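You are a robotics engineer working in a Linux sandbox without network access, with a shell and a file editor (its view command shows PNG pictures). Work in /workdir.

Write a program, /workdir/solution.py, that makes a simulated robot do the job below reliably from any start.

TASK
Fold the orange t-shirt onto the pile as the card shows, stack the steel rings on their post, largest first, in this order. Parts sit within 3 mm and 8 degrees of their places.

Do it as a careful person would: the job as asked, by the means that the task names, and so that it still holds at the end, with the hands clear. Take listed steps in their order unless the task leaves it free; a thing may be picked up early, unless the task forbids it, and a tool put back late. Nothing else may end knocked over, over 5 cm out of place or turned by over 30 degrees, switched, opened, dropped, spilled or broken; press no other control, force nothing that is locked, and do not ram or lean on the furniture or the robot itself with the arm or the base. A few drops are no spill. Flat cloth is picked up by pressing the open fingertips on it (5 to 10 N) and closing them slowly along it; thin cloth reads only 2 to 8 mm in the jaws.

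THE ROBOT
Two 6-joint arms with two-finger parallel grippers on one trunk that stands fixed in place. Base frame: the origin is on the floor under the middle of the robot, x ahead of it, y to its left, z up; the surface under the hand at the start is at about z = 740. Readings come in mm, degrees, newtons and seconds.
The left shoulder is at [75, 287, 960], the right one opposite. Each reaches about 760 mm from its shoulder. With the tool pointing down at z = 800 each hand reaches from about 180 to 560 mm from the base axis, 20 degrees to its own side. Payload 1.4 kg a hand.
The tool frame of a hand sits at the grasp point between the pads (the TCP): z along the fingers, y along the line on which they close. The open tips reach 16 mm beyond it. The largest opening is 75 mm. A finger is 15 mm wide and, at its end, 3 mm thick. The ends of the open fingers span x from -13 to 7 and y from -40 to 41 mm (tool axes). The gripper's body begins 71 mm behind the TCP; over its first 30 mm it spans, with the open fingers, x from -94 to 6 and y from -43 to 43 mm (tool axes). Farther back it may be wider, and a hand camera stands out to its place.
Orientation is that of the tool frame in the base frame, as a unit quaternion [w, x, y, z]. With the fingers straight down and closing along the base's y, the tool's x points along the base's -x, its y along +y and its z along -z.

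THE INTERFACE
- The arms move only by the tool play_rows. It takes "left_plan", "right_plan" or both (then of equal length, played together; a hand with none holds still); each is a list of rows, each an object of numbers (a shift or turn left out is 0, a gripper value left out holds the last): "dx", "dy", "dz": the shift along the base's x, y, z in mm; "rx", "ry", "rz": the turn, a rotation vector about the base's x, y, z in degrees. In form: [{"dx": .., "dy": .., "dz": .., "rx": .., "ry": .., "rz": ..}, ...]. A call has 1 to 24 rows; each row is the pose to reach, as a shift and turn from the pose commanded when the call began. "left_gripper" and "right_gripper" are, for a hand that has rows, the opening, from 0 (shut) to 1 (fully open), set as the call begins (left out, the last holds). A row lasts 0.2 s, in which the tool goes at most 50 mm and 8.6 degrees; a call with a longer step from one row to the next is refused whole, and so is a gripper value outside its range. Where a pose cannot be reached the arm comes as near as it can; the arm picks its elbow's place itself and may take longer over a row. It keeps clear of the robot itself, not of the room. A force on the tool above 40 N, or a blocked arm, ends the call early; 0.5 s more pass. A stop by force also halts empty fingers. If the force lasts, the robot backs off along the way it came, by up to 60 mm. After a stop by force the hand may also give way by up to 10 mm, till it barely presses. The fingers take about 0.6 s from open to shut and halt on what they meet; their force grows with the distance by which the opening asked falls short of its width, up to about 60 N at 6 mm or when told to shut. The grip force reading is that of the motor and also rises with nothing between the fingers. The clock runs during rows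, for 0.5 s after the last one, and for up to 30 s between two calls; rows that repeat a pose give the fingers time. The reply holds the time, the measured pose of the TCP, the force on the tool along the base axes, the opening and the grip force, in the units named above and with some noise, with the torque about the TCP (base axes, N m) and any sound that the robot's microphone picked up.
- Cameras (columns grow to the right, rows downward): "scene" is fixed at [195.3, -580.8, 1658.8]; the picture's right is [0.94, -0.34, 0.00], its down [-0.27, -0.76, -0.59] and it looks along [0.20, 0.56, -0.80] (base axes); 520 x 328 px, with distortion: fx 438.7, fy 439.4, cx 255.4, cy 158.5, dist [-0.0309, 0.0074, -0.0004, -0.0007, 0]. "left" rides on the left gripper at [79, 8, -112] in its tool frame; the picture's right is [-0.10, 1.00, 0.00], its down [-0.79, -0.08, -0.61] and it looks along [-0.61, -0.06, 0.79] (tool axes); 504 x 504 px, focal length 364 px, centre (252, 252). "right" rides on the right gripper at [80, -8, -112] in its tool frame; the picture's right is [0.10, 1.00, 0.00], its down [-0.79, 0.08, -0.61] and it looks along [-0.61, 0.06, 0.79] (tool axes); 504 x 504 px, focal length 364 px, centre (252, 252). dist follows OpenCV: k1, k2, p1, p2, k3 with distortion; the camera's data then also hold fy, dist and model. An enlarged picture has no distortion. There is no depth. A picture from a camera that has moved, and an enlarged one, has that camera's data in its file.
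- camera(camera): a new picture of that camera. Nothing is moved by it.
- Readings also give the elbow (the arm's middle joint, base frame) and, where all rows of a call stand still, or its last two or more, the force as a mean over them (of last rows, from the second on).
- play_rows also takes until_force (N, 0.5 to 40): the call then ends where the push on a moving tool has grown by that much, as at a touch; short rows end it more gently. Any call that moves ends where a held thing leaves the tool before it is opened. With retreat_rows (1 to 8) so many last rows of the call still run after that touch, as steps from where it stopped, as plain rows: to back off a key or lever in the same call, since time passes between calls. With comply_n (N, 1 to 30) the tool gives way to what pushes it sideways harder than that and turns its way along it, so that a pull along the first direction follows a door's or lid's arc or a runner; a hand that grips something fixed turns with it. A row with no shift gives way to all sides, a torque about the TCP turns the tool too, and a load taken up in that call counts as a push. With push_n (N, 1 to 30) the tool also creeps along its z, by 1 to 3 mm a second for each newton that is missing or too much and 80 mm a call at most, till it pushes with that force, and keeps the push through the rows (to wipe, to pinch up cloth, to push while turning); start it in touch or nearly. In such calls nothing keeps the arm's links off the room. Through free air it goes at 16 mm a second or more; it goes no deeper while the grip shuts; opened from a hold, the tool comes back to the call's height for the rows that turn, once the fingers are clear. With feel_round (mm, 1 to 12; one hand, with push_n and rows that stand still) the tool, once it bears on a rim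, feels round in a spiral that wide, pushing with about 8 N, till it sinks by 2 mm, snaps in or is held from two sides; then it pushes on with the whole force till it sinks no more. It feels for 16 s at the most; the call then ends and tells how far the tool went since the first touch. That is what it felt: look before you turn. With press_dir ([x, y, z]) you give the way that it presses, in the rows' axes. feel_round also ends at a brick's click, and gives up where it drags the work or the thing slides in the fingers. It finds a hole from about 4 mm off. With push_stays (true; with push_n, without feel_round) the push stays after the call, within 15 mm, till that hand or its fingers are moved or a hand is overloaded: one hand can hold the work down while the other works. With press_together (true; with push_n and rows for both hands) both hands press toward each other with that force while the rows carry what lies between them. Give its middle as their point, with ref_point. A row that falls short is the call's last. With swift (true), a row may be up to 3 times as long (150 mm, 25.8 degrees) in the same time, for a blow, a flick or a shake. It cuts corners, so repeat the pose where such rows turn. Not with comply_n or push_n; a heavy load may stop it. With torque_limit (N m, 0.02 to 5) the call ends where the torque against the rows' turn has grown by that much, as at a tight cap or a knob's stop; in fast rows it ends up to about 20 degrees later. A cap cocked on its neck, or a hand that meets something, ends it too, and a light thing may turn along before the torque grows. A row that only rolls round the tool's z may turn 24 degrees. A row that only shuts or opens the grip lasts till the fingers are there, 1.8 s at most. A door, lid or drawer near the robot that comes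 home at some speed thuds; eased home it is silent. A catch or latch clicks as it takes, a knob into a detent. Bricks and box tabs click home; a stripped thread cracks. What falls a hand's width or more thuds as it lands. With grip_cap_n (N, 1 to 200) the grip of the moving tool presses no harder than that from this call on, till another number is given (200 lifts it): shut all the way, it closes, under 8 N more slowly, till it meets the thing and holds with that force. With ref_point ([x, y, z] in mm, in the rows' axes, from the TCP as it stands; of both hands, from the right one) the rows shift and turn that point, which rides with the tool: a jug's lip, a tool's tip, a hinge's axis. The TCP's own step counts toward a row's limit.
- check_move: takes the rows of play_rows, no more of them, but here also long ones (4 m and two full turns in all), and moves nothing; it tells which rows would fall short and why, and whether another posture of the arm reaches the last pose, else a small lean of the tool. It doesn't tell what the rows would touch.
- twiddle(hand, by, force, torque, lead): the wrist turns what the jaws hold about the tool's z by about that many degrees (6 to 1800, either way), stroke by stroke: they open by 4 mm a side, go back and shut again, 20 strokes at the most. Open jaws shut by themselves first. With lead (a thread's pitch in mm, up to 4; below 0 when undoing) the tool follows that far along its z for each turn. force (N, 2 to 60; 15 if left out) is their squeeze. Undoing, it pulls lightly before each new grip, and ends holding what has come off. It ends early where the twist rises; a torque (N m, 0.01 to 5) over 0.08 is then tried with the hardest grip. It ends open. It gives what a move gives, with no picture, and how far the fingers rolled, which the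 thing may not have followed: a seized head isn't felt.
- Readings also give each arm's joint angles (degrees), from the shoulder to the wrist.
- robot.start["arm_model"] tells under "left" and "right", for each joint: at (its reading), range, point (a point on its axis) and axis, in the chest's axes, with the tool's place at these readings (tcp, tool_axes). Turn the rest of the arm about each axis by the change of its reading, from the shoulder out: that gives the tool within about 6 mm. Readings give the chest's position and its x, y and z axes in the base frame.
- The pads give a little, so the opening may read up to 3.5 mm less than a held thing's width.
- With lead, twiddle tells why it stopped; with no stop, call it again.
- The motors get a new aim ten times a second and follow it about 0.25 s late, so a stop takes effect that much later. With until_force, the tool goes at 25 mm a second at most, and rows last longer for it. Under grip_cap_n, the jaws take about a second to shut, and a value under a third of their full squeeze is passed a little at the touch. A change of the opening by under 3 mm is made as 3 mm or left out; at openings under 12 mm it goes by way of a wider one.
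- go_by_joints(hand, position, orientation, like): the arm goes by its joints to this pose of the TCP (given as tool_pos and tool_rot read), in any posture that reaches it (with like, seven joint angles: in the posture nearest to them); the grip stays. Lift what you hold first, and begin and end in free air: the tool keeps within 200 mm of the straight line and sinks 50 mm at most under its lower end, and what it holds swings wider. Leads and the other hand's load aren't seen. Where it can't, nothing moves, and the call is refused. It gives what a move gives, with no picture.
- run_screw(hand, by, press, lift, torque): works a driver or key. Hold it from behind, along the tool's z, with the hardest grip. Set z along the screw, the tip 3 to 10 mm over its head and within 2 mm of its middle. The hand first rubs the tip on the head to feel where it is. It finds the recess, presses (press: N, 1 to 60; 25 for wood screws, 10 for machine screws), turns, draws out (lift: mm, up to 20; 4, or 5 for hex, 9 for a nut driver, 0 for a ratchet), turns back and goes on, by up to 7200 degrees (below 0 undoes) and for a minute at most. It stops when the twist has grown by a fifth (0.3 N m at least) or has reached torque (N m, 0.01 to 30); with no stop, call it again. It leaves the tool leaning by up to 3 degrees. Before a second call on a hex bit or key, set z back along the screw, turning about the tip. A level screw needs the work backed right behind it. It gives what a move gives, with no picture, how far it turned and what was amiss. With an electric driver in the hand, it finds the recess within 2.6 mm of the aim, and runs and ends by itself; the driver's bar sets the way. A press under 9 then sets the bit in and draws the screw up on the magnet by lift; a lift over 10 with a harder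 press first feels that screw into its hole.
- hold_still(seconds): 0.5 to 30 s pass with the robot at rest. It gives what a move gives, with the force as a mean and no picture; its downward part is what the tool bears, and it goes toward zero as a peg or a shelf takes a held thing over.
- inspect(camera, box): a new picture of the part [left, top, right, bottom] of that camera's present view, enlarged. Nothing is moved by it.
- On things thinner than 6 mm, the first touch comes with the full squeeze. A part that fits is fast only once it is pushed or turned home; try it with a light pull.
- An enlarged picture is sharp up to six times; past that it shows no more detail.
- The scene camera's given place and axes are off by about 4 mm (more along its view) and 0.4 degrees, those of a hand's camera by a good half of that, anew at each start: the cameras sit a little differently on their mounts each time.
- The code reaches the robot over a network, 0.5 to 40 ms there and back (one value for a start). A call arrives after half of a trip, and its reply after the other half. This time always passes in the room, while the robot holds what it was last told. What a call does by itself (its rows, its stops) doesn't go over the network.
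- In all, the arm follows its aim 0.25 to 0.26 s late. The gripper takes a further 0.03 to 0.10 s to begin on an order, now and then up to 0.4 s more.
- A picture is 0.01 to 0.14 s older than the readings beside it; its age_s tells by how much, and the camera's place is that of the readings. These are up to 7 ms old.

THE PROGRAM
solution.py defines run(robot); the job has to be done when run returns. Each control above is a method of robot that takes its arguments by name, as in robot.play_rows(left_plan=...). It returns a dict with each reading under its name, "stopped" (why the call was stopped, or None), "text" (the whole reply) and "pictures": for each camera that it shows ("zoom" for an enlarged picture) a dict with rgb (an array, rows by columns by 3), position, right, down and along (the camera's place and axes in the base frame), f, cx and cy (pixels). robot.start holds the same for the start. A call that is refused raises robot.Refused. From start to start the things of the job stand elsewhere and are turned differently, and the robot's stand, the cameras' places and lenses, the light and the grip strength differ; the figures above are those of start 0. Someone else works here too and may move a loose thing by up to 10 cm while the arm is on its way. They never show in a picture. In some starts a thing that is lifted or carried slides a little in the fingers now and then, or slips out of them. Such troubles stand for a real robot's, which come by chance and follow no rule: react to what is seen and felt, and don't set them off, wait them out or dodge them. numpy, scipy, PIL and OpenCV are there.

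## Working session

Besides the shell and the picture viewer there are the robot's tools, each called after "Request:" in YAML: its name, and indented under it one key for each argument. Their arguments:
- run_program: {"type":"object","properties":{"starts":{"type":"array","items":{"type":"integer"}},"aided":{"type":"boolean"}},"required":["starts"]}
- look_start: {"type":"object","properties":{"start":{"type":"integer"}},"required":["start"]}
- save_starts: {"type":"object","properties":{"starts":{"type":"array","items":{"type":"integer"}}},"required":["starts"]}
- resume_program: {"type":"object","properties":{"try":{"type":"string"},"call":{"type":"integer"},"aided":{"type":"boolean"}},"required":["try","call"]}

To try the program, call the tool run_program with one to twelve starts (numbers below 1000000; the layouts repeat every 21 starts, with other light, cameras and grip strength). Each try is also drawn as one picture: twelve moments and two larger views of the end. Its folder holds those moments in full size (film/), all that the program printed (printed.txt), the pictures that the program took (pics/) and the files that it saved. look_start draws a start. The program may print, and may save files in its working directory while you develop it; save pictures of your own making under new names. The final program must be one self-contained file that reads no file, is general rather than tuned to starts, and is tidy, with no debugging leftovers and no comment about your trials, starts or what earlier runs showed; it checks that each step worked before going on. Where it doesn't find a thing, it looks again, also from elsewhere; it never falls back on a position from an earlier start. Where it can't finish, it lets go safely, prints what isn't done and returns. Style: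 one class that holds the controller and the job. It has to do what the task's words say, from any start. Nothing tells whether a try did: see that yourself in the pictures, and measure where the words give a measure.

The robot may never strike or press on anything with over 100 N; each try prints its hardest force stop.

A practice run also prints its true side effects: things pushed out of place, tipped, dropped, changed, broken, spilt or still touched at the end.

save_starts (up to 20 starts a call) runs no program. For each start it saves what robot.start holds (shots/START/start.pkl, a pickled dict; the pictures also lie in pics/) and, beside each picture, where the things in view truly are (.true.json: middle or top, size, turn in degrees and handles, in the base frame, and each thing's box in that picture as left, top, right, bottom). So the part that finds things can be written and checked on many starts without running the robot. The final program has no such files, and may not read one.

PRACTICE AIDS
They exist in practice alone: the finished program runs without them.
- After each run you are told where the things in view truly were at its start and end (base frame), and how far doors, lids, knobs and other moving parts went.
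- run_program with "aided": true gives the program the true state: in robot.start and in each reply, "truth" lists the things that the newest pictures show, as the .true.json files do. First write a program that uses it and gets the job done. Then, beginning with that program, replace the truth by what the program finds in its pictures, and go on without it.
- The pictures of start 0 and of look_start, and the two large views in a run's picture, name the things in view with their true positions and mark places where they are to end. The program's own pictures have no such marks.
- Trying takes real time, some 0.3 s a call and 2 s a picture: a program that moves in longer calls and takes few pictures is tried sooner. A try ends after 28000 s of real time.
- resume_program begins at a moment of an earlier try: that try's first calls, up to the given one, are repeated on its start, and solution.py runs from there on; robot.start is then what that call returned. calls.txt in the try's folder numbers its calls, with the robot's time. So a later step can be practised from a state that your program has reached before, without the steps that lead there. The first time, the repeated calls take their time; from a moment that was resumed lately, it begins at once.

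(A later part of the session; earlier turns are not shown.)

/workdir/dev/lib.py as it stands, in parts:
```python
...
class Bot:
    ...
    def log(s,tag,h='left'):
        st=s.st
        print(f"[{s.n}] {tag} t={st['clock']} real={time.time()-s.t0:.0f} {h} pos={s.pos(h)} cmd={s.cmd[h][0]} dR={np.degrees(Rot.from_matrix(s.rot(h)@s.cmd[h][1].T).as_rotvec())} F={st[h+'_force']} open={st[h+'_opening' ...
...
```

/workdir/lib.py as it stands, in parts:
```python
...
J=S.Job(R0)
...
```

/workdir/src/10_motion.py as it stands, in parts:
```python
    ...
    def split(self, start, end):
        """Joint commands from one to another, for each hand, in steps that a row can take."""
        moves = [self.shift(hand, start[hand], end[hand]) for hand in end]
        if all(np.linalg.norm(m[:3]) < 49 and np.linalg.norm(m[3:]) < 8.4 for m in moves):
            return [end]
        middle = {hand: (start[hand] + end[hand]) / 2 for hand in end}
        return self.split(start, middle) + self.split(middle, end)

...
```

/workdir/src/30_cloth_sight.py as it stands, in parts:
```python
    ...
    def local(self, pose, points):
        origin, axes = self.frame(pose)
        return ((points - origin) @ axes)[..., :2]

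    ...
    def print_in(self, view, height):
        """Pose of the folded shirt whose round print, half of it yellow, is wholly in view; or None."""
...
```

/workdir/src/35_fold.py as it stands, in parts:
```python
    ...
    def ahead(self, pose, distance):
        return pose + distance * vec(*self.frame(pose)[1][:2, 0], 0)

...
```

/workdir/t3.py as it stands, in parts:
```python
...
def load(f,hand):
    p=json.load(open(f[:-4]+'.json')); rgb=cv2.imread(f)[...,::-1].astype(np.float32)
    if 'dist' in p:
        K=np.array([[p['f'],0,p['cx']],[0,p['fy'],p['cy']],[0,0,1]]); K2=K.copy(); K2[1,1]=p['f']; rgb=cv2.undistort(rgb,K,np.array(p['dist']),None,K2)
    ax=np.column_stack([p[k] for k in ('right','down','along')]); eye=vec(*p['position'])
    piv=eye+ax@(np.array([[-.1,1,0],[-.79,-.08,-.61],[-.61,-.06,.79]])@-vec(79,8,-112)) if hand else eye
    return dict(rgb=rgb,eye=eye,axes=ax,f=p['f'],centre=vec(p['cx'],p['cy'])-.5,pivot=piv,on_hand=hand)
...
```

```bash
cd /workdir && cat dev/x.py dev/y.py | cut -c1-200 | head -150; cat dev/e8.py dev/e9.py | cut -c1-220
```

```text
H='left'; L=('left',); RR=('right',); Z3=np.zeros(3)
class X(Dev):
    def W(s,u,v,z): o,U,V=s.fr; return o+u*U+v*V+A(0,0,z)
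    def uv(s,p): o,U,V=s.fr; return A((p-o)@U,(p-o)@V)
    def shirt(s): return s.truth('orange t-shirt')
    def overview(s,name):
        if s.ov is None: s.fr0=s.fr; s.ovp=A(s.W(225,0,0)[0]-50,s.W(225,0,0)[1]+25,1045)
        R=rv([0,-10,0])@attitude(90,0,-20)
        s.travel({H:(s.ovp,R)},0,hold=1,point=Z3); s.settle(L,2,2); pic=s.cam(H)
        if s.ov is None: s.ov=calib(pic,s.tcp(H),s.fr)
        im=rect(fixed(pic,s.tcp(H),s.ov),s.fr,z=748); raw=im.copy()
        for v in (-90,90): im[::4,200-v]=(0,0,255)
        for u in (0,225,450): im[480-u,::4]=(0,0,255)
        t=s.shirt(); cv2.putText(im,f"top {t['top_z']-740:.0f}",(5,500),0,.9,(0,0,255),2)
        save(name+'.png',im)
        print(name,[(*s.uv(c).astype(int).tolist(),int(c[2]-740)) for c in np.array(t['own_corners']+[t['neck']])],'top',t['top_z']-740)
        f=cv2.GaussianBlur(raw.astype(np.float32),(0,0),1); m=((f[...,0]-f[...,2])/(f[...,0]+10)>.42)&(f[...,0]>60)
        m=cv2.morphologyEx(m.astype(np.uint8),cv2.MORPH_OPEN,np.ones((7,7)))
        y,x=np.nonzero(m); return np.c_[480-y,200-x].astype(float)
    def reframe(s):
        t=s.shirt(); Q=np.array([t['own_corners'][1],t['own_corners'][2],t['neck']])[:,:2]; P=A((0,166.5),(346,252),(434,0))
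        p,q=(P-P.mean(0))@[1,1j],(Q-Q.mean(0))@[1,1j]; r=(q*p.conj()).sum(); r/=abs(r); o=Q.mean(0)@[1,1j]-r*(P.mean(0)@[1,1j])
        s.fr=A(o.real,o.imag,0),A(r.real,r.imag,0),A(-r.imag,r.real,0)
    def peek(s,name,c='right'):
        pic=s.cam(c); save(name+'.png',pic['rgb'])
    def edge_off(s,h,mid,n,half=45,z=743):
        pic=s.cam(h); P=back(pic,edge(pic['rgb']),z)-mid; d=P@n; a=P@A(-n[1],n[0],0)
        k=(np.abs(d)<22)&(np.abs(a)<half); r=float(np.median(d[k])) if k.sum()>20 else 0.
        print('edge',k.sum(),round(r,1)); return r
    def flap(s,sg,f=.5,w=40,rim=4,hk=.5,du=0,bulge=0,e=91,t1=35,zr=13,sweep=0,sz=13,st=None,ro=25,tag=''):
        U,V=s.fr[1:]; yaw=heading(U); az0=29
        def att(k): return rv(U*sg*t1*k)@attitude(yaw+sg*az0*(1-2*k))
        n=sg*V*.875-U*.484; c=A(249,205)+f*A(94,52); u,g=c-(w+rim)*A(-.484,.875)
        tip=s.W(u,sg*g,741)+n*w/2; R=att(0)
        s.travel({H:(tip+70*UP,R)},w,give=LEVEL); s.move({H:(tip+25*UP,R)},pace=20,hold=1,give=LEVEL); s.settle(L,2,1)
        d=s.edge_off(H,s.W(296,sg*231,0),n); tip=tip+d*n
        s.move({H:(tip-9*UP,R)},pace=8,hold=1,give=LEVEL); s.log('press')
        s.follow({H:[(tip-9*UP-n*w/2*k/3,R) for k in (1,2,3,3)]},0,give=LEVEL); s.log('shut')
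        u1,g1=u+du,2*e-g+3; r=(g-g1)/2; N=max(10,int(r/7)); pa=[]
        for k in range(1,N+1):
            a=np.pi*k/N; q=(1-np.cos(a))/2
            pa.append((s.W(u+(u1-u)*q-bulge*np.sin(a)**2,sg*(g+(g1-g)*q),742+(zr-2)*q+hk*r*np.sin(a))+d*n*(1-q),att(k/N)))
        s.follow({H:pa}); s.log('laid')
        s.grip(L,ro); p=s.aim(H)[0]; m=-(sg*V*.875+U*.484)
        if sweep:
            R=att(1) if st is None else rv(U*sg*(st-t1))@att(1); p[2]=740+sz
            s.move({H:(p+m*15,R)},pace=12); s.move({H:(p+m*sweep,R)},pace=14)
        else: s.move_by(L,m*25+6*UP,pace=15)
        s.move_by(L,m*15+55*UP,pace=25)
BOTH=('left','right'); SG={'left':1,'right':-1}
BASE=(A(0,0,0),A(1,0,0),A(0,1,0))
def dirs(yaw): R=rv([0,0,yaw]); return R[:,0],R[:,1]
def quad(P,yaw0=0):
    (cx,cy),(a,b),th=cv2.minAreaRect(P.astype(np.float32)); th=(th-yaw0+45)%90-45+yaw0
    U,V=[d[:2] for d in dirs(th)]; Q=np.c_[P@U,P@V]; lo,hi=Q.min(0),Q.max(0); m=(lo+hi)/2; Q-=m; h=(hi-lo)/2; ln={}
    for ax in (0,1):
        for sg in (-1,1):
            k=(sg*Q[:,ax]>h[ax]-45)&(np.abs(Q[:,1-ax])<h[1-ax]-32); t,d=Q[k,1-ax],Q[k,ax]
            ln[ax,sg]=least_squares(lambda x:x[0]+x[1]*t/100-d,[sg*h[ax],0],loss='soft_l1',f_scale=2).x if k.sum()>15 else A(sg*h[ax],0)
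    cu,cv=(ln[0,1][0]+ln[0,-1][0])/2,(ln[1,1][0]+ln[1,-1][0])/2
    c=(m[0]+cu)*U+(m[1]+cv)*V
    r=dict(c=A(*c,0),yaw=th+np.degrees((ln[1,1][1]+ln[1,-1][1])/200),L=ln[0,1][0]-ln[0,-1][0],W=ln[1,1][0]-ln[1,-1][0],taper=ln[1,1][1]-ln[1,-1][1],near=th-np.degrees(ln[0,-1][1]/100),far=th-np.degree
    print('quad',{k:np.round(v,1).tolist() for k,v in r.items()}); return r
class Y(X):
    def overview(s,name,z=748):
        if s.ov is None: s.ovp=A(375,(s.W(225,0,0)[1]+270)/2,1045)
        R=rv([0,-10,0])@attitude(90,0,-30)
        s.travel({H:(s.ovp,R)},0,hold=1,point=Z3); s.settle(L,2,2); pic=s.cam(H)
        if s.ov is None: s.ov=calib(pic,s.tcp(H),s.fr)
        pic=fixed(pic,s.tcp(H),s.ov); im=rect(pic,BASE,z=z,ur=(150,710),vr=(40,440))
        t=s.shirt(); cv2.putText(im,f"top {t['top_z']-740:.0f}",(5,550),0,.9,(0,0,255),2); save(name+'.png',im)
        print(name,np.array(t['own_corners']+[t['neck']]).astype(int).tolist(),'top',t['top_z']-740)
        P=back(pic,edge(pic['rgb']),z)[:,:2]; return P[(P[:,1]>40)&(P[:,0]>140)&(P[:,0]<720)]
    def two(s,h,yaw,t=0,p=22): return rv([0,0,yaw])@rv([0,t,0])@attitude(-90*SG[h],0,p)
    def pair(s,c,yaw,half,t=0,p=22):
        V=dirs(yaw)[1]; return {h:(c+SG[h]*half*V,s.two(h,yaw,t,p)) for h in BOTH}
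    def path(s,poses,width=None,**o): return s.follow({h:[p[h] for p in poses] for h in BOTH},width,**o)
    def logs(s,tag): s.log(tag); s.log(tag,'right')
    def park(s): s.travel({'right':(A(270,-150,950),s.two('right',0))})
    def shove(s,c,way,spin,z=745,axis=0):
        b=heading(c-A(60,300,0)); y0=axis if axis is not None else b-spin/2
        s.travel({H:(c+830*UP,attitude(y0))},75); s.move({H:(c+z*UP,None)},pace=15,hold=1); s.log('on')
        for i,(p,a) in enumerate(zip(way,spin*np.ones(len(way)))):
            pa=[]; p0,R0=s.aim(H); left=spin if i==0 else 0; n=int(max(abs(left)/7,np.linalg.norm(p[:2]-p0[:2])/14,1))+1
            s.follow({H:[(p0+(p+z*UP-p0)*k/n,rv([0,0,left*k/n])@R0) for k in range(1,n+1)]}); s.log('shoved')
        s.move_by(L,80*UP,pace=25)
    def pinch2(s,c,yaw,half,w,z,t=0,p=22,keep=0):
        U=dirs(yaw)[0]; up=s.pair(c+830*UP,yaw,half,t,p)
        s.travel({H:up[H]},w); s.travel({'right':up['right']},w)
        s.move(s.pair(c+782*UP,yaw,half,t,p),pace=20,hold=1,give=LEVEL); s.settle(BOTH,2,1); s.logs('hover')
        s.move(s.pair(c+z*UP,yaw,half,t,p),pace=9,hold=1,give=LEVEL); s.logs('press')
        s.path([s.pair(c+z*UP+U*keep*w/2*k/3,yaw,half,t,p) for k in (1,2,3,3)],0,give=LEVEL); s.logs('shut')
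        return c+U*keep*w/2
    def hem2(s,q,w=36,half=66,h=220,short=25,zr=22,drag=None):
        U,V=dirs(q['yaw']); yaw=q['yaw']; hem=q['c']-U*q['L']/2; tips=q['full'][0]
        c=s.pinch2(hem+U*(3+w/2),yaw,half,w,735)
        n0=A(*s.shirt()['neck'])
        s.path([s.pair(c+U*10*k/9+(741+h*k/9)*UP,yaw,half) for k in range(1,10)]); s.logs('up')
        save('h0.png',s.zoom((0,0,520,328))['rgb']); n1=A(*s.shirt()['neck']); print('drag',n1-n0)
        end=(n1-c)@U+16-short-(3+w/2)*0-20; Lh=(tips-short)/2-(3+w/2)-4; sp=end-Lh
        pa=[s.pair(c+U*(10+(sp-10)*k/4)+(741+h+(Lh-15-h)*k/4)*UP,yaw,half) for k in (1,2,3,4)]
        pa+=[s.pair(c+U*(sp+Lh*np.sin(a))+(740+zr+(Lh-14-zr)*np.cos(a)**1.3)*UP,yaw,half) for a in np.linspace(0,1.57,14)[1:]]
        s.path(pa); s.logs('laid')
        s.grip(BOTH,50); s.move_by(BOTH,U*15+15*UP,pace=15); s.move_by(BOTH,-U*10+70*UP,pace=25); s.park()
    def turnover(s,q,w=40,out=5,z=738,t=0,p=22,half=58,off=.2,zl=18,dn=18,tl=0,ro=70):
        yaw=q['yaw']; U,V=dirs(yaw); sp=q['c']+U*q['L']/2
        c=s.pinch2(sp+U*(out-w/2),yaw,half,w,z,t,p); pc,py=s.pile; PU=dirs(py)[0]; Lh=q['full'][0]
        s.path([s.pair(c-U*50*(k/12)**2+(745+295*k/12)*UP,yaw,half,t*(1-k/12),p+(22-p)*k/12) for k in range(1,13)]); s.logs('hang')
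        far=pc+PU*114.5; c1=c-U*50
        s.path([s.pair(c1+(far-c1)*k/14+1040*UP,yaw+(py-yaw)*k/14,half) for k in range(1,15)],hold=2); s.logs('over')
        save('t0.png',s.zoom((0,0,520,328))['rgb']); print('hanging',s.shirt())
        x0,x1=22,-229+dn; top=782+Lh-12
        pa=[s.pair(far+PU*x0+(top+8)*UP,py,half)]
        pa+=[s.pair(far+PU*(x0+(x1-x0)*min(1,f+off*np.sin(np.pi*f)))+(782+zl+(top-782-zl)*(1-f))*UP,py,half,tl*f) for f in np.linspace(0,1,17)[1:]]
        s.path(pa,hold=1); s.logs('laid')
        s.grip(BOTH,ro,2); s.move_by(BOTH,25*UP,pace=12); s.move_by(BOTH,PU*20+70*UP,pace=25); s.logs('off')
        s.travel({H:(A(300,200,950),s.two(H,0))})
    def result(s,name):
        pc,py=s.pile; U,V=dirs(py)
        s.travel({'right':(A(pc[0]-25,pc[1]-70,1010),attitude(-90,0,-30))},0,hold=1,point=Z3); pic=s.cam('right')
        t=s.shirt(); im=rect(pic,(pc,U,V),z=795,ur=(-170,170),vr=(-170,170))
        cv2.putText(im,f"top {t['top_z']-782:.0f}",(5,330),0,.8,(0,0,255),2); save(name+'.png',im)
        print(name,[(int((c-pc)@U),int((c-pc)@V),int(c[2]-782)) for c in np.array(t['own_corners']+[t['neck']])],t)
    def side(s,name):
        pc,py=s.pile
        s.travel({H:(A(pc[0]-10,pc[1]+260,850),attitude(-90,0,32))},0,hold=1,point=Z3); save(name+'.png',s.cam(H)['rgb'])
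SIDES=[dict(bulge=0,e=96),dict(bulge=20,e=98),dict(bulge=20,e=98,du=8),dict(bulge=0,e=96,du=-8,hk=.4)]
HEM=[dict(),dict(w=44,half=70),dict(w=28,h=250)]
TURN=[dict(),dict(out=-4,w=36),dict(out=8,w=52,t=12,p=30),dict(z=746,off=.1),dict(out=-4,w=50,z=744,off=.28),dict(out=10,w=40,z=734,zl=28)]
def run(robot):
    quiet(); b=Y(robot); b.fr=frame(b.shirt()); b.ov=None; k=startno()//21%12
    va=dict(dict(w=32,rim=2,t1=60,hk=.45),**SIDES[k%4]); print(va,HEM[k%3],TURN[k//2])
    b.travel({'right':(A(270,-240,1010),attitude(-90,0,-30))},0,point=Z3); b.cam('right')
    t=max([t for t in b.state['truth']+robot.start['truth'] if t['name'].startswith('folded')],key=lambda t:t['centre'][2]); b.pile=(A(*t['centre'][:2],0),t['yaw']+90); print(t)
    b.travel({'right':(A(250,-330,1000),attitude(0))},0)
    b.overview('o0'); b.flap(-1,**va); b.overview('o1'); b.reframe(); b.flap(1,**va); q=quad(b.overview('o2')); b.check('sides')
    b.park(); yc=min(180,q['c'][1]); b.shove(q['c'],[A(240+q['L']/2,yc,0)],-q['yaw'],axis=-90+q['yaw']); q=quad(b.overview('o3')); b.check('slid')
    b.hem2(q,**HEM[k%3]); q=quad(b.overview('o4',753)); b.check('hem')
    b.shove(q['c'],[A(350,230,0),A(310,180,0)],(180 if k%2 else -180)-q['yaw'],z=(745,750)[k//2%2],axis=None); q=quad(b.overview('o5',753)); b.check('spun')
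    b.turnover(q,**TURN[k//2]); b.result('o6'); b.side('o7')
def two(h,t,p): return turn([0,t,0])@attitude(-90*SIDE[h],0,p)
class X(Dev):
    def ask(s,h,tip,R):
        p0,R0=s.chain(h,s.sent[h])[:2]; rows=[]
        for d in (60,30,0):
            q=s.reach(h,tip+A(d,0,0),R); p,R1=s.chain(h,q)[:2]
            rows.append(dict(zip(ROW,map(float,np.r_[p-p0,turn_of(R1@R0.T)]))))
        r=s.robot.check_move(**{h+'_plan':rows})
        return r['text'].replace('\n',' | '),np.linalg.norm(turn_of(R1@R.T))
def run(robot):
    quiet(); b=X(robot)
    for h,other,cases in (('left','right',[(-30,800),(-110,800),(-190,800),(-30,1000),(-110,1000),(-190,1000),(205,743),(300,743),(205,1040),(300,1040)]),('right','left',[(-160,800),(-240,800),(-320,800),(-160,1000),(-24
        b.travel({other:(A(300,560*SIDE[other],1000),attitude(45*SIDE[other]))},0); b.travel({h:(A(330,60*SIDE[h],930),two(h,0,25))},30)
        print(b.ask(h,A(150,-30*SIDE[h]*1,800),two(h,0,22))); print(b.ask(h,A(300,-30*SIDE[h]*1,800),two(h,0,22)))
        for y,z in cases:
            out=[]
            for p in (22,42):
                for t in (-20,0,25):
                    lo,hi=130,290
                    for _ in range(5):
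                        x=(lo+hi)/2; txt,e=b.ask(h,A(x,y,z),two(h,t,p))
                        if 'short' in txt or 'meet' in txt: lo=x
                        else: hi=x
                    out.append(f'p{p} t{t}: {hi:.0f} (e{b.ask(h,A(hi,y,z),two(h,t,p))[1]:.0f})')
            print(h,y,z,' | '.join(out))
```

```bash
cd /workdir && python3 - <<'E'
import cv2,numpy as np
rows=[]
for s in (1556,1670,1646):
    d=f'runs/030_start{s}/'
    ims=[cv2.imread(d+n+'.png')[:,60:400] for n in ('o3','o4','o5')]
    r=cv2.imread(d+'res.png'); r=np.pad(r,((110,110),(0,0),(0,0)))
    rows.append(np.hstack(ims+[r]))
im=np.vstack(rows); cv2.imwrite('pics/m.png',cv2.resize(im,None,fx=.85,fy=.85,interpolation=cv2.INTER_AREA))
E
```

```text
(no output)
```

View /workdir/pics/m.png

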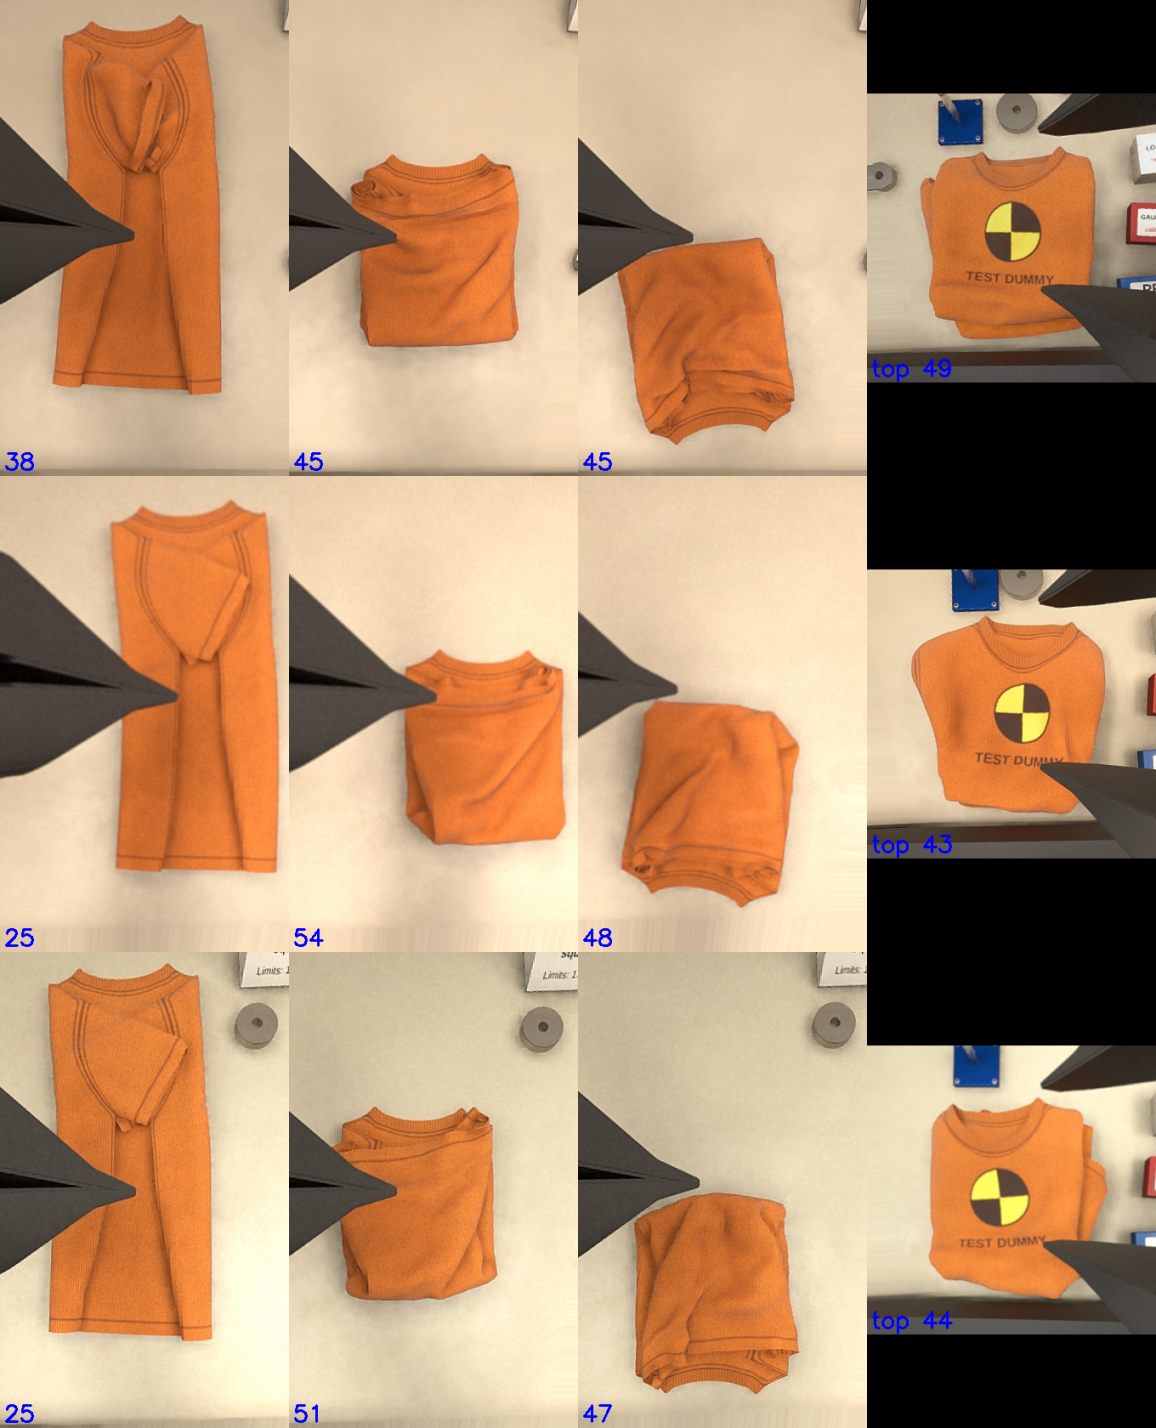

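```bash
cd /workdir && sed -n 17,60p runs/030_start1512/calls.txt | cut -c1-200; cat fk.py | head -30; cat mkc.sh; cat ed.py
```

```text
17 28.9 s play_rows
18 29.0 s camera
19 30.3 s play_rows
20 33.3 s play_rows
21 34.0 s play_rows
22 35.5 s play_rows
23 37.2 s play_rows
24 37.3 s camera
25 38.7 s play_rows
26 39.9 s play_rows
27 41.3 s play_rows
28 42.3 s play_rows
29 43.2 s play_rows
30 44.8 s play_rows
31 44.8 s camera
32 46.4 s play_rows
33 48.2 s play_rows
34 48.2 s camera
35 49.5 s play_rows
36 50.6 s play_rows
37 51.9 s play_rows
38 52.8 s play_rows
39 53.8 s play_rows
40 55.4 s play_rows
41 55.4 s camera
42 57.4 s play_rows
43 59.1 s play_rows
44 59.2 s camera
45 60.5 s play_rows
46 61.6 s play_rows
47 62.9 s play_rows
48 63.9 s play_rows
49 64.9 s play_rows
50 66.7 s play_rows
51 66.7 s camera
52 68.5 s play_rows
53 70.2 s play_rows
54 70.3 s camera
55 71.8 s play_rows
56 72.9 s play_rows
57 74.1 s play_rows
58 75.4 s play_rows
59 76.3 s play_rows
60 80.2 s play_rows
import cv2
def pic(s,c):
    if c=='scene':
        p=dict(st['pictures']['scene']); return p
    j=s.j; tcp,rot=s.p[c]; sg=S.SIDE[c]
    ax=rot@np.array([[-.1*sg,1,0],[-.79,-.08*sg,-.61],[-.61,-.06*sg,.79]]).T; eye=tcp+rot@[79,8*sg,-112]
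    im=np.full((504,504,3),190,np.uint8); v=dict(eye=eye,axes=ax,f=364,centre=np.array([251.5,251.5]))
    t=[t for t in st['truth'] if t['name']=='orange t-shirt'][0]; C=np.array(t['own_corners']); o=(C[0]+C[1])/2; yaw=S.heading(t['neck']-o)
    s.nb=getattr(s,'nb',0)+(c=='left' and tcp[2]>1000)
    out=S.SHIRT if s.nb<3 else S.BOX*[440,185]+[220,0] if s.nb<5 else S.BOX*[225,185]+[170,-70]
    uv=np.dstack(np.meshgrid(np.arange(504.),np.arange(504.))); G=j.ground(v,uv,743); P=j.local([o[0],o[1],yaw],G)
    m=cv2.fillPoly(np.zeros((1000,1000),np.uint8),[np.int32(out+300)],1); m=cv2.remap(m,np.float32(P[...,0]+300),np.float32(P[...,1]+300),0)
    im[m>0]=(230,120,50)
    G=j.ground(v,uv,782); P=j.local([290,-150,3],G)
    if c=='right':
        im[(abs(P[...,0])<110)&(abs(P[...,1])<90)]=(230,120,50); Q=P+[12,0]; im[(np.hypot(Q[...,0],Q[...,1])<36)&(Q[...,0]*Q[...,1]>0)]=(250,220,60)
    return dict(rgb=im,position=eye,right=ax[:,0],down=ax[:,1],along=ax[:,2],f=364,cx=252,cy=252)
R.camera=lambda s,camera: dict(s.st,stopped=None,pictures={camera:pic(s,camera)})
R.inspect=lambda s,camera,box: dict(s.st,stopped=None,pictures={'zoom':pic(s,camera)})
pr=R.play_rows
def play(s,**a):
    r=pr(s,**a)
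    for h in S.HANDS:
        if h+'_gripper' in a: s.st[h+'_opening']=r[h+'_opening']=max(3,75*a[h+'_gripper'])
    return dict(r,text='')
R.play_rows=play
#!/bin/bash
cd /workdir; ./mk.sh src/00_head.py src/10_motion.py src/20_sight.py src/30_cloth_sight.py src/35_fold.py src/40_rings.py dev/base.py dev/c.py "$@"
def sub(path,a,b,n=1):
    s=open(path).read(); assert s.count(a)>=1,(path,a); open(path,'w').write(s.replace(a,b) if n==0 else s.replace(a,b,n))
def cut(path,start,end,new):
    s=open(path).read(); i=s.index(start); j=s.index(end,i) if end else len(s); open(path,'w').write(s[:i]+new+s[j:])
H,M,V,S,F,R,C='src/00_head.py','src/10_motion.py','src/20_sight.py','src/30_cloth_sight.py','src/35_fold.py','src/40_rings.py','dev/c.py'
```

```bash
cd /workdir && for d in runs/030_*; do echo == $d; grep -E " down | shut " $d/log.txt | head -5 | cut -c1-120; done
```

```text
== runs/030_start1512
  [26] down t=39.9 rt=61 | [493.9  84.  749.7] e[ 1.2  4.5 -4.3] z[ 0.1 -0. ] Fz0.5 o29.9
  [28] shut t=42.3 rt=84 | [500.1 102.6 742.9] e[0.4 9.8 0. ] z[ 0.1 -0. ] Fz2.8 o0.0
  [36] down t=50.6 rt=124 | [502.   88.5 754. ] e[ 0.8  0.9 -2.4] z[ 0.1 -0. ] Fz0.8 o29.9
  [38] shut t=52.8 rt=147 | [507.9 114.3 743.3] e[-0.2 13.5 -3.8] z[ 0.1 -0. ] Fz1.2 o0.0
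  [46] down t=61.6 rt=184 | [507.2  91.6 755.9] e[ 6.1  4.4 -0.2] z[ 0.1 -0.1] Fz2.0 o29.9
== runs/030_start1534
  [24] down t=38.4 rt=73 | [500.1  84.9 742.7] e[ 1.4  0.7 -2.2] z[ 0.1 -0. ] Fz8.7 o30.0
  [26] shut t=41.1 rt=115 | [504.8 102.3 742.3] e[0.1 4.5 0.7] z[ 0.1 -0. ] Fz7.5 o3.0
  [37] down t=58.5 rt=224 | [461.2 514.2 741.7] e[-1.7 -1.8 -0.4] z[-0. -0.] Fz9.8 o30.0
  [39] shut t=61.1 rt=258 | [472.6 501.8 741.8] e[ 1.4 -1.6  0.8] z[ 0. -0.] Fz7.9 o4.4
  [50] down t=80.9 rt=397 | [402.  297.7 742.7] e[-0.7 -0.   2.3] z[-0.  0.] Fz12.2 o74.7
== runs/030_start1556
  [26] down t=39.6 rt=84 | [514.7  81.7 743.4] e[2.2 2.5 1.5] z[ 0.1 -0.1] Fz11.3 o29.9
  [28] shut t=41.8 rt=116 | [520.4  97.6 744. ] e[2.2 4.4 0.5] z[ 0.1 -0.1] Fz8.2 o4.8
  [41] down t=61.6 rt=227 | [474.  519.7 743.1] e[ 3.3  1.  -3.3] z[ 0. -0.] Fz1.5 o29.9
  [43] shut t=63.8 rt=256 | [483.4 504.3 743.5] e[ 4.4 -2.   0.8] z[ 0. -0.] Fz1.3 o4.6
  [54] down t=83.3 rt=420 | [419.1 298.  742.2] e[-0.5 -0.9  2.2] z[-0. -0.] Fz9.9 o74.6
== runs/030_start1579
  [26] down t=39.3 rt=76 | [531.3 -41.  750. ] e[ 0.6 -0.8  0.1] z[ 0.4 -0.2] Fz5.4 o30.1
  [28] shut t=41.7 rt=115 | [538.7 -22.8 751. ] e[1.7 3.7 0.6] z[ 0.4 -0.2] Fz4.6 o4.2
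  [40] down t=60.3 rt=251 | [498.3 402.8 740.9] e[-0.1 -0.5  2.7] z[-0. -0.] Fz7.9 o30.1
  [42] shut t=62.5 rt=277 | [508.5 389.1 740.8] e[ 2.  -1.6  0.8] z[ 0. -0.] Fz6.8 o4.5
  [52] down t=81.6 rt=420 | [437.7 178.2 743.9] e[-0.8 -0.3 -4.2] z[-0. -0.] Fz11.3 o74.6
== runs/030_start1601
  [23] down t=36.9 rt=68 | [530.8 101.8 744. ] e[-1.6  1.3  0.2] z[ 0.2 -0.1] Fz5.9 o30.0
  [25] shut t=39.5 rt=113 | [540.7 115.4 743.4] e[1.5 1.7 0.8] z[ 0.2 -0.1] Fz7.1 o3.9
  [36] down t=56.7 rt=253 | [519.3 528.7 742.8] e[ 0.2  0.3 -1.1] z[0.2 0.1] Fz5.8 o30.0
  [38] shut t=58.9 rt=276 | [528.5 514.3 742. ] e[ 1.8 -1.2  0.7] z[0.2 0.1] Fz10.5 o2.4
  [50] down t=82.4 rt=458 | [444.4 306.8 741.3] e[-4.1 -1.7  2.5] z[-0. -0.] Fz11.8 o75.0
== runs/030_start1624
  [25] down t=39.6 rt=88 | [506.5  53.2 744.1] e[-0.1 -1.2  2.5] z[ 0.2 -0.1] Fz7.2 o29.9
  [27] shut t=41.8 rt=121 | [513.6  67.8 743.7] e[ 0.7 -0.3  1.3] z[ 0.2 -0.1] Fz10.3 o2.7
  [39] down t=60.2 rt=242 | [475.5 493.3 740.4] e[ 1.  -1.3  2.5] z[ 0. -0.] Fz7.8 o29.9
  [41] shut t=62.4 rt=268 | [483.3 479.6 740.3] e[ 0.7 -2.3  0.8] z[ 0. -0.] Fz5.9 o3.1
  [52] down t=82.4 rt=418 | [408.4 273.6 742.7] e[-2.1  0.6  2.2] z[-0.  0.] Fz10.5 o74.8
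== runs/030_start1646
  [23] down t=35.4 rt=66 | [501.7  82.5 743.6] e[ 2.1  0.3 -4. ] z[ 0.1 -0. ] Fz7.2 o30.0
  [25] shut t=38.0 rt=109 | [507.6  96.7 744.6] e[1.9 0.7 1.7] z[ 0.1 -0. ] Fz5.3 o2.7
  [36] down t=55.2 rt=217 | [461.5 527.1 742.1] e[ 0.9 -0.3 -1.8] z[0. 0.] Fz7.1 o30.0
  [38] shut t=57.5 rt=241 | [471.  510.9 741.7] e[ 2.1 -4.   1. ] z[ 0. -0.] Fz6.9 o2.7
  [48] down t=76.2 rt=352 | [397.5 306.2 745.8] e[ 0.1 -0.5 -2.1] z[-0. -0.] Fz9.9 o75.0
== runs/030_start1670
  [23] down t=36.7 rt=62 | [512.1  13.7 743.6] e[ 0.1 -0.6 -2.7] z[ 0.2 -0.1] Fz7.5 o30.0
  [25] shut t=39.1 rt=104 | [523.   31.4 744.5] e[4.7 3.6 0.9] z[ 0.3 -0.1] Fz4.3 o4.2
  [36] down t=56.4 rt=280 | [484.8 448.  742.2] e[ 0.1 -0.3 -3.3] z[0. 0.] Fz9.9 o30.0
  [38] shut t=58.6 rt=311 | [494.4 431.1 742.1] e[ 1.7 -4.5  0.8] z[ 0. -0.] Fz5.0 o2.8
  [49] down t=78.6 rt=465 | [421.3 230.5 740. ] e[-1.1 -0.3  2.2] z[-0.  0.] Fz11.4 o74.9
== runs/030_start1692
  [24] down t=38.0 rt=62 | [499.7  96.1 743.2] e[ 0.7  1.4 -4.9] z[ 0.1 -0. ] Fz6.9 o30.1
  [26] shut t=40.7 rt=103 | [505.4 110.1 742.4] e[0.  1.8 0.6] z[ 0.1 -0. ] Fz8.5 o4.0
  [38] down t=59.2 rt=226 | [471.9 529.1 741.8] e[-0.1  0.8  2.3] z[0. 0.] Fz6.9 o30.1
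  [40] shut t=61.4 rt=252 | [481.1 513.7 741.4] e[ 1.1 -1.9  0.5] z[0. 0.] Fz8.1 o2.9
  [52] down t=85.3 rt=414 | [402.3 316.3 741.8] e[-2.   1.7  2.5] z[-0.  0.] Fz11.7 o74.9
== runs/030_start1715
  [24] down t=37.3 rt=81 | [490.9  20.2 739.2] e[-0.6 -0.8  2.8] z[ 0.2 -0.1] Fz6.0 o30.0
  [26] shut t=39.4 rt=113 | [502.6  37.1 739.7] e[4.6 2.6 1. ] z[ 0.2 -0.1] Fz3.5 o1.4
  [34] down t=47.1 rt=183 | [496.8  31.8 739.2] e[0.3 0.9 2.9] z[ 0.2 -0.1] Fz7.9 o30.4
  [36] shut t=49.2 rt=210 | [507.   45.1 739.4] e[4.  0.7 1. ] z[ 0.2 -0.1] Fz3.4 o2.9
  [47] down t=66.2 rt=314 | [466.6 436.9 743.3] e[-1.4  0.6 -2.3] z[-0.  0.] Fz6.1 o30.0
== runs/030_start1740
  [24] down t=38.2 rt=70 | [507.   97.3 743.6] e[-1.7  1.5 -0.4] z[ 0.1 -0. ] Fz5.4 o30.0
  [26] shut t=40.5 rt=111 | [517.3 113.4 743.2] e[1.9 4.2 1. ] z[ 0.1 -0. ] Fz5.5 o2.7
  [38] down t=59.7 rt=297 | [491.9 540.2 743.5] e[-0.7  0.1  0.9] z[0.1 0.1] Fz6.0 o30.0
  [40] shut t=61.9 rt=323 | [499.6 525.9 743.4] e[-0.6 -1.3  1.3] z[0.1 0.1] Fz8.5 o2.7
  [52] down t=85.7 rt=479 | [421.8 323.8 742.9] e[-0.7  1.5  2. ] z[-0.  0.] Fz12.8 o74.9
== runs/030_start1762
  [23] down t=37.6 rt=68 | [493.5  -5.6 743.2] e[ 0.1  0.4 -3.2] z[ 0.2 -0.1] Fz4.6 o30.0
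  [25] shut t=40.4 rt=103 | [503.6  11.1 744.5] e[3.4 3.8 1.2] z[ 0.2 -0.1] Fz4.5 o2.7
  [36] down t=58.1 rt=235 | [476.7 426.1 742.7] e[-0.7  1.  -3.6] z[-0. -0.] Fz5.9 o30.0
  [38] shut t=60.4 rt=258 | [488.2 409.5 742.3] e[ 3.1 -2.8  0.9] z[ 0. -0.] Fz5.5 o4.7
  [49] down t=80.9 rt=393 | [403.4 210.3 738.8] e[-6.4  0.1  2.5] z[-0.  0.] Fz13.6 o74.9
```

```bash
cd /workdir && cut -c1-250 runs/018_start9/log.txt; tail -n 30 runs/029*/log.txt | cut -c1-250; cat dev/p3.py; python3 - <<'E'
import pickle,glob,numpy as np
np.set_printoptions(precision=2,suppress=True,linewidth=200)
for f in sorted(glob.glob('runs/030*/ck_turn.pkl')+glob.glob('runs/027*/ck_turn.pkl')):
    d=pickle.load(open(f,'rb')); print(f[5:18],d['lag']['left'],d['lag']['right'])
print(d['arms']['left']['range'],d['arms']['right']['range'])
E
```

```text
("left hand would fall short: row 2, 3 (row 2: the arm would meet the robot's body; short by 22.0 mm and 0.0 degrees; no clear posture reaches the last pose from here)", np.float64(0.0007241656114273334))
('every row is in reach', np.float64(0.00013785574645514505))
left -30 800 p22 t-20: 225 (e0) | p22 t0: 200 (e0) | p22 t25: 180 (e0) | p42 t-20: 225 (e0) | p42 t0: 205 (e0) | p42 t25: 185 (e0)
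left -110 800 p22 t-20: 230 (e0) | p22 t0: 200 (e0) | p22 t25: 180 (e0) | p42 t-20: 230 (e0) | p42 t0: 205 (e0) | p42 t25: 185 (e0)
left -190 800 p22 t-20: 230 (e0) | p22 t0: 200 (e0) | p22 t25: 180 (e0) | p42 t-20: 230 (e0) | p42 t0: 205 (e0) | p42 t25: 185 (e0)
left -30 1000 p22 t-20: 135 (e0) | p22 t0: 135 (e0) | p22 t25: 135 (e0) | p42 t-20: 135 (e0) | p42 t0: 135 (e0) | p42 t25: 135 (e0)
left -110 1000 p22 t-20: 135 (e0) | p22 t0: 135 (e0) | p22 t25: 135 (e0) | p42 t-20: 135 (e0) | p42 t0: 135 (e0) | p42 t25: 135 (e0)
left -190 1000 p22 t-20: 135 (e0) | p22 t0: 135 (e1) | p22 t25: 135 (e4) | p42 t-20: 135 (e0) | p42 t0: 135 (e0) | p42 t25: 135 (e0)
left 205 743 p22 t-20: 240 (e4) | p22 t0: 205 (e0) | p22 t25: 175 (e0) | p42 t-20: 245 (e3) | p42 t0: 205 (e0) | p42 t25: 180 (e0)
left 300 743 p22 t-20: 245 (e1) | p22 t0: 205 (e0) | p22 t25: 175 (e0) | p42 t-20: 245 (e13) | p42 t0: 205 (e10) | p42 t25: 180 (e1)
left 205 1040 p22 t-20: 135 (e0) | p22 t0: 135 (e10) | p22 t25: 135 (e32) | p42 t-20: 135 (e1) | p42 t0: 135 (e12) | p42 t25: 135 (e30)
left 300 1040 p22 t-20: 165 (e17) | p22 t0: 155 (e36) | p22 t25: 145 (e61) | p42 t-20: 165 (e32) | p42 t0: 160 (e43) | p42 t25: 150 (e61)
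("right hand would fall short: row 2, 3 (row 2: the arm would meet the robot's body; short by 22.0 mm and 0.0 degrees; no clear posture reaches the last pose from here)", np.float64(0.0007210878152262684))
('every row is in reach', np.float64(0.0001371469612728694))
right -160 800 p22 t-20: 230 (e0) | p22 t0: 200 (e0) | p22 t25: 180 (e0) | p42 t-20: 220 (e5) | p42 t0: 205 (e0) | p42 t25: 185 (e0)
right -240 800 p22 t-20: 230 (e0) | p22 t0: 205 (e0) | p22 t25: 180 (e0) | p42 t-20: 230 (e0) | p42 t0: 205 (e0) | p42 t25: 185 (e0)
right -320 800 p22 t-20: 230 (e1) | p22 t0: 205 (e0) | p22 t25: 180 (e0) | p42 t-20: 230 (e19) | p42 t0: 205 (e14) | p42 t25: 185 (e4)
right -160 1000 p22 t-20: 135 (e0) | p22 t0: 135 (e0) | p22 t25: 135 (e6) | p42 t-20: 135 (e0) | p42 t0: 135 (e0) | p42 t25: 135 (e4)
right -240 1000 p22 t-20: 135 (e0) | p22 t0: 135 (e12) | p22 t25: 135 (e34) | p42 t-20: 135 (e11) | p42 t0: 135 (e20) | p42 t25: 135 (e37)
right -320 1000 p22 t-20: 160 (e19) | p22 t0: 145 (e38) | p22 t25: 140 (e60) | p42 t-20: 160 (e37) | p42 t0: 150 (e46) | p42 t25: 140 (e63)
right 75 743 p22 t-20: 245 (e0) | p22 t0: 205 (e0) | p22 t25: 175 (e0) | p42 t-20: 250 (e0) | p42 t0: 205 (e0) | p42 t25: 180 (e0)
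right 170 743 p22 t-20: 245 (e0) | p22 t0: 205 (e0) | p22 t25: 175 (e0) | p42 t-20: 250 (e0) | p42 t0: 205 (e0) | p42 t25: 180 (e0)
right 75 1040 p22 t-20: 135 (e0) | p22 t0: 135 (e0) | p22 t25: 135 (e0) | p42 t-20: 135 (e0) | p42 t0: 135 (e0) | p42 t25: 135 (e0)
right 170 1040 p22 t-20: 135 (e0) | p22 t0: 135 (e3) | p22 t25: 135 (e24) | p42 t-20: 135 (e0) | p42 t0: 135 (e0) | p42 t25: 135 (e0)
-100 814 [8, 8, -9, -9, -26, -26, -38, -38]
-100 830 [-4, 2, -15, -15, -32, -32, -38, -43]
-100 846 [-15, -15, -26, -26, -38, -38, -49, -49]
-100 862 [-32, -32, -38, -38, -49, -49, -54, -54]
-240 814 [8, 8, -9, -9, -26, -26, -38, -49]
-240 830 [2, 2, -15, -15, -32, -32, -38, -49]
-240 846 [-9, -15, -26, -32, -38, -38, -49, -54]
-240 862 [-26, -15, -32, -32, -49, -38, -54, -54]
-60 a0 [175, 190, 205, 220, 235]
-60 a0 p-15 [175, 190, 205, 220, 235]
-60 a0 p-30 [175, 190, 205, 220, 235]
-60 a90 [235]
-60 a90 t [205, 220, 235]
-150 a0 [175, 190, 205, 220, 235]
-150 a0 p-15 [175, 190, 205, 220, 235]
-150 a0 p-30 [175, 190, 205, 220, 235]
-150 a90 [235]
-150 a90 t [205, 220, 235]
-290 a0 [235]
-290 a0 p-15 [205, 220, 235]
-290 a0 p-30 [175, 190, 205, 220, 235]
-290 a90 [235]
-290 a90 t [205, 220, 235]

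def run(robot):
    quiet(); b=Dev(robot); b.bend=52; pile=A(290,-150,0)
    def ok(h,place,rot):
        rows=[]
        for up in (70,0):
            q=b.reach(h,place+up*UP,rot,give=LEVEL); rows.append(dict(zip(ROW,map(float,b.shift(h,b.sent[h],q)))))
        return 'every row is in reach' in robot.check_move(**{h+'_plan':rows})['text']
    for y in (-100,-240):
        pile=A(290,y,0); pitch=A(np.interp(y,(-230,-130),(42,30)),29)
        b.travel(b.pair(pile,20,200,A(76,-76),-20,pitch),OPEN,give=LEVEL)
        for z in (814,830,846,862):
            row=[]
            for x in (215,235,255,275):
                for h in HANDS:
                    lo,hi=-60,30
                    for _ in range(4):
                        m=(lo+hi)/2
                        if ok(h,*b.pair(pile,x-290,z-740,A(66,-66),m,pitch)[h]): hi=m
                        else: lo=m
                    row.append(round(hi))
            print(y,z,row)
    b.park('left')
    for y in (-60,-150,-290):
        b.travel({'right':(A(300,y,900),attitude(0))})
        for name,rot in (('a0',attitude(0)),('a0 p-15',attitude(0,0,-15)),('a0 p-30',attitude(0,0,-30)),('a90',attitude(90,0,0)),('a90 t',turn([0,20,0])@attitude(90,0,10))):
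            print(y,name,[x for x in (175,190,205,220,235) if ok('right',A(x,y,800),rot)])
027_start1260 [ 0.4   0.92  2.79  1.21  0.35 -0.79] [0.38 1.1  0.55 1.   0.85 0.85]
027_start1282 [0.38 1.17 0.75 0.81 0.97 0.65] [0.38 1.1  0.55 1.   0.85 0.85]
027_start1304 [0.4  1.31 0.3  0.46 0.66 0.95] [0.38 1.1  0.55 1.   0.85 0.85]
027_start1327 [0.38 1.1  0.55 1.   0.85 0.85] [0.38 1.1  0.55 1.   0.85 0.85]
027_start1349 [0.28 0.9  0.04 1.39 0.79 0.81] [0.38 1.1  0.55 1.   0.85 0.85]
027_start1372 [0.58 0.76 0.43 0.54 1.05 1.08] [ 0.39  0.54 -0.01  0.74  0.99  1.09]
027_start1394 [0.62 0.97 0.52 0.65 1.31 0.99] [0.38 1.1  0.55 1.   0.85 0.85]
027_start1418 [0.38 1.1  0.55 1.   0.85 0.85] [0.38 1.1  0.55 1.   0.85 0.85]
027_start1440 [0.49 1.16 0.53 0.73 1.22 1.02] [0.38 1.1  0.55 1.   0.85 0.85]
027_start1463 [0.22 1.55 1.67 2.1  1.24 1.15] [0.38 1.1  0.55 1.   0.85 0.85]
027_start1488 [0.38 1.1  0.55 1.   0.85 0.85] [0.38 1.1  0.55 1.   0.85 0.85]
027_start1510 [0.64 0.8  0.71 1.1  1.02 0.91] [0.38 1.1  0.55 1.   0.85 0.85]
030_start1534 [0.29 1.33 1.11 0.62 0.82 0.76] [0.38 1.1  0.55 1.   0.85 0.85]
030_start1556 [0.07 0.21 0.05 1.49 0.17 0.63] [0.38 1.1  0.55 1.   0.85 0.85]
030_start1579 [0.39 1.29 0.84 1.2  1.03 0.79] [0.38 1.1  0.55 1.   0.85 0.85]
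030_start1601 [0.38 1.1  0.55 1.   0.85 0.85] [0.38 1.1  0.55 1.   0.85 0.85]
030_start1624 [0.55 1.   0.75 0.75 1.32 0.82] [0.38 1.1  0.55 1.   0.85 0.85]
030_start1646 [0.48 1.24 0.82 0.78 1.11 0.68] [0.38 1.1  0.55 1.   0.85 0.85]
030_start1670 [0.5  0.99 0.56 0.65 1.1  1.05] [0.38 1.1  0.55 1.   0.85 0.85]
030_start1692 [0.33 1.13 0.83 0.91 0.85 0.77] [0.38 1.1  0.55 1.   0.85 0.85]
030_start1715 [0.68 0.74 0.8  1.38 1.14 1.07] [0.38 1.1  0.55 1.   0.85 0.85]
030_start1740 [0.32 1.17 0.72 0.76 0.73 0.75] [0.38 1.1  0.55 1.   0.85 0.85]
030_start1762 [0.56 0.71 0.47 0.94 1.06 0.81] [0.38 1.1  0.55 1.   0.85 0.85]
[[-148.  173.]
 [ -88.  118.]
 [   2.  175.]
 [ -88.   88.]
 [   2.  178.]
 [-118.  118.]] [[-148.  173.]
 [ -88.  118.]
 [   2.  175.]
 [ -88.   88.]
 [   2.  178.]
 [-118.  118.]]
```

```bash
cd /workdir && cat lib.py; python3 - <<'E'
import pickle,glob,numpy as np,re
from lib import *
np.set_printoptions(precision=1,suppress=True,linewidth=200)
j=J.__new__(J); out=[]
for d in sorted(glob.glob('runs/030*')):
    row=[]
    tp=np.array(re.search(r'true \[(.*?)\]',open(d+'/log.txt').read()).group(1).split(),float)
    for f in sorted(glob.glob(d+'/v00?_pright.pkl')):
        v=pickle.load(open(f,'rb')); v['rgb']=v['rgb'].astype(np.float32); p=j.print_in(v,782); row+=[*j.local(tp,j.ahead(p,12)),p[2]-tp[2]]
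    f=glob.glob(d+'/v*_resright.pkl')[0]; v=pickle.load(open(f,'rb')); v['rgb']=v['rgb'].astype(np.float32); p=j.print_in(v,805)
    print(d[-4:],np.array(row),'| res',j.local(tp,j.ahead(p,12)),round(p[2]-tp[2],1)); out.append(row)
print(np.mean(out,0),np.std(out,0))
E
```

```text
import cv2,numpy as np,glob,pickle,importlib.util,re,json,ast
np.set_printoptions(precision=1,suppress=True,linewidth=170)
spec=importlib.util.spec_from_file_location('sol','/workdir/solution.py'); S=importlib.util.module_from_spec(spec); spec.loader.exec_module(S)
globals().update({k:v for k,v in vars(S).items() if not k.startswith('__')})
class R0: start=pickle.load(open('/workdir/shots/0/start.pkl','rb'))
J=S.Job(R0)
def camview(h,q):
    tcp,rot=J.chain(h,q)[:2]; sg=SIDE[h]
    ax=rot@np.array([[-.1*sg,1,0],[-.79,-.08*sg,-.61],[-.61,-.06*sg,.79]]).T
    return dict(eye=tcp+rot@[79,8*sg,-112],axes=ax,f=364,centre=np.array([251.5,251.5]),on_hand=True,rgb=np.zeros((504,504,3)),pivot=tcp)Traceback (most recent call last):
  File "<stdin>", line 4, in <module>
TypeError: object.__new__(X): X is not a type object (Job)
```

```bash
cd /workdir && python3 - <<'E'
import pickle,glob,numpy as np,re
from lib import *
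np.set_printoptions(precision=1,suppress=True,linewidth=200)
j=J; out=[]
for d in sorted(glob.glob('runs/030*')):
    row=[]
    tp=np.array(re.search(r'true \[(.*?)\]',open(d+'/log.txt').read()).group(1).split(),float)
    for f in sorted(glob.glob(d+'/v00?_pright.pkl')):
        v=pickle.load(open(f,'rb')); v['rgb']=v['rgb'].astype(np.float32); p=j.print_in(v,782); row+=[*j.local(tp,j.ahead(p,12)),p[2]-tp[2]]
    f=glob.glob(d+'/v*_resright.pkl')[0]; v=pickle.load(open(f,'rb')); v['rgb']=v['rgb'].astype(np.float32); p=j.print_in(v,805)
    print(d[-4:],np.array(row),'| res',p is not None and (j.local(tp,j.ahead(p,12)),round(p[2]-tp[2],1))); out.append(row)
print(np.mean(out,0),np.std(out,0))
E
```

```text
1512 [  1.7   6.4  -4.4  -0.4   4.7  -4.9 -12.6  10.1  -5.7] | res (array([-5. ,  2.9]), np.float64(-4.6))
1534 [  6.6 -10.   -0.8   0.1  10.4   0.1  -5.3  17.1  -1.9] | res (array([31.3, 10.7]), np.float64(-9.3))
1556 [-21.1  -7.    1.3  -6.6 -12.7   0.8   0.6  -6.5   2.3] | res (array([ 13.1, -14.2]), np.float64(-7.6))Traceback (most recent call last):
  File "<stdin>", line 9, in <module>
  File "/workdir/solution.py", line 835, in ahead
    return pose + distance * vec(*self.frame(pose)[1][:2, 0], 0)
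                                  ~~~~~~~~~~^^^^^^
  File "/workdir/solution.py", line 481, in frame
    return vec(pose[0], pose[1], TABLE), turn([0, 0, pose[2]])
               ~~~~^^^
TypeError: 'NoneType' object is not subscriptable
```

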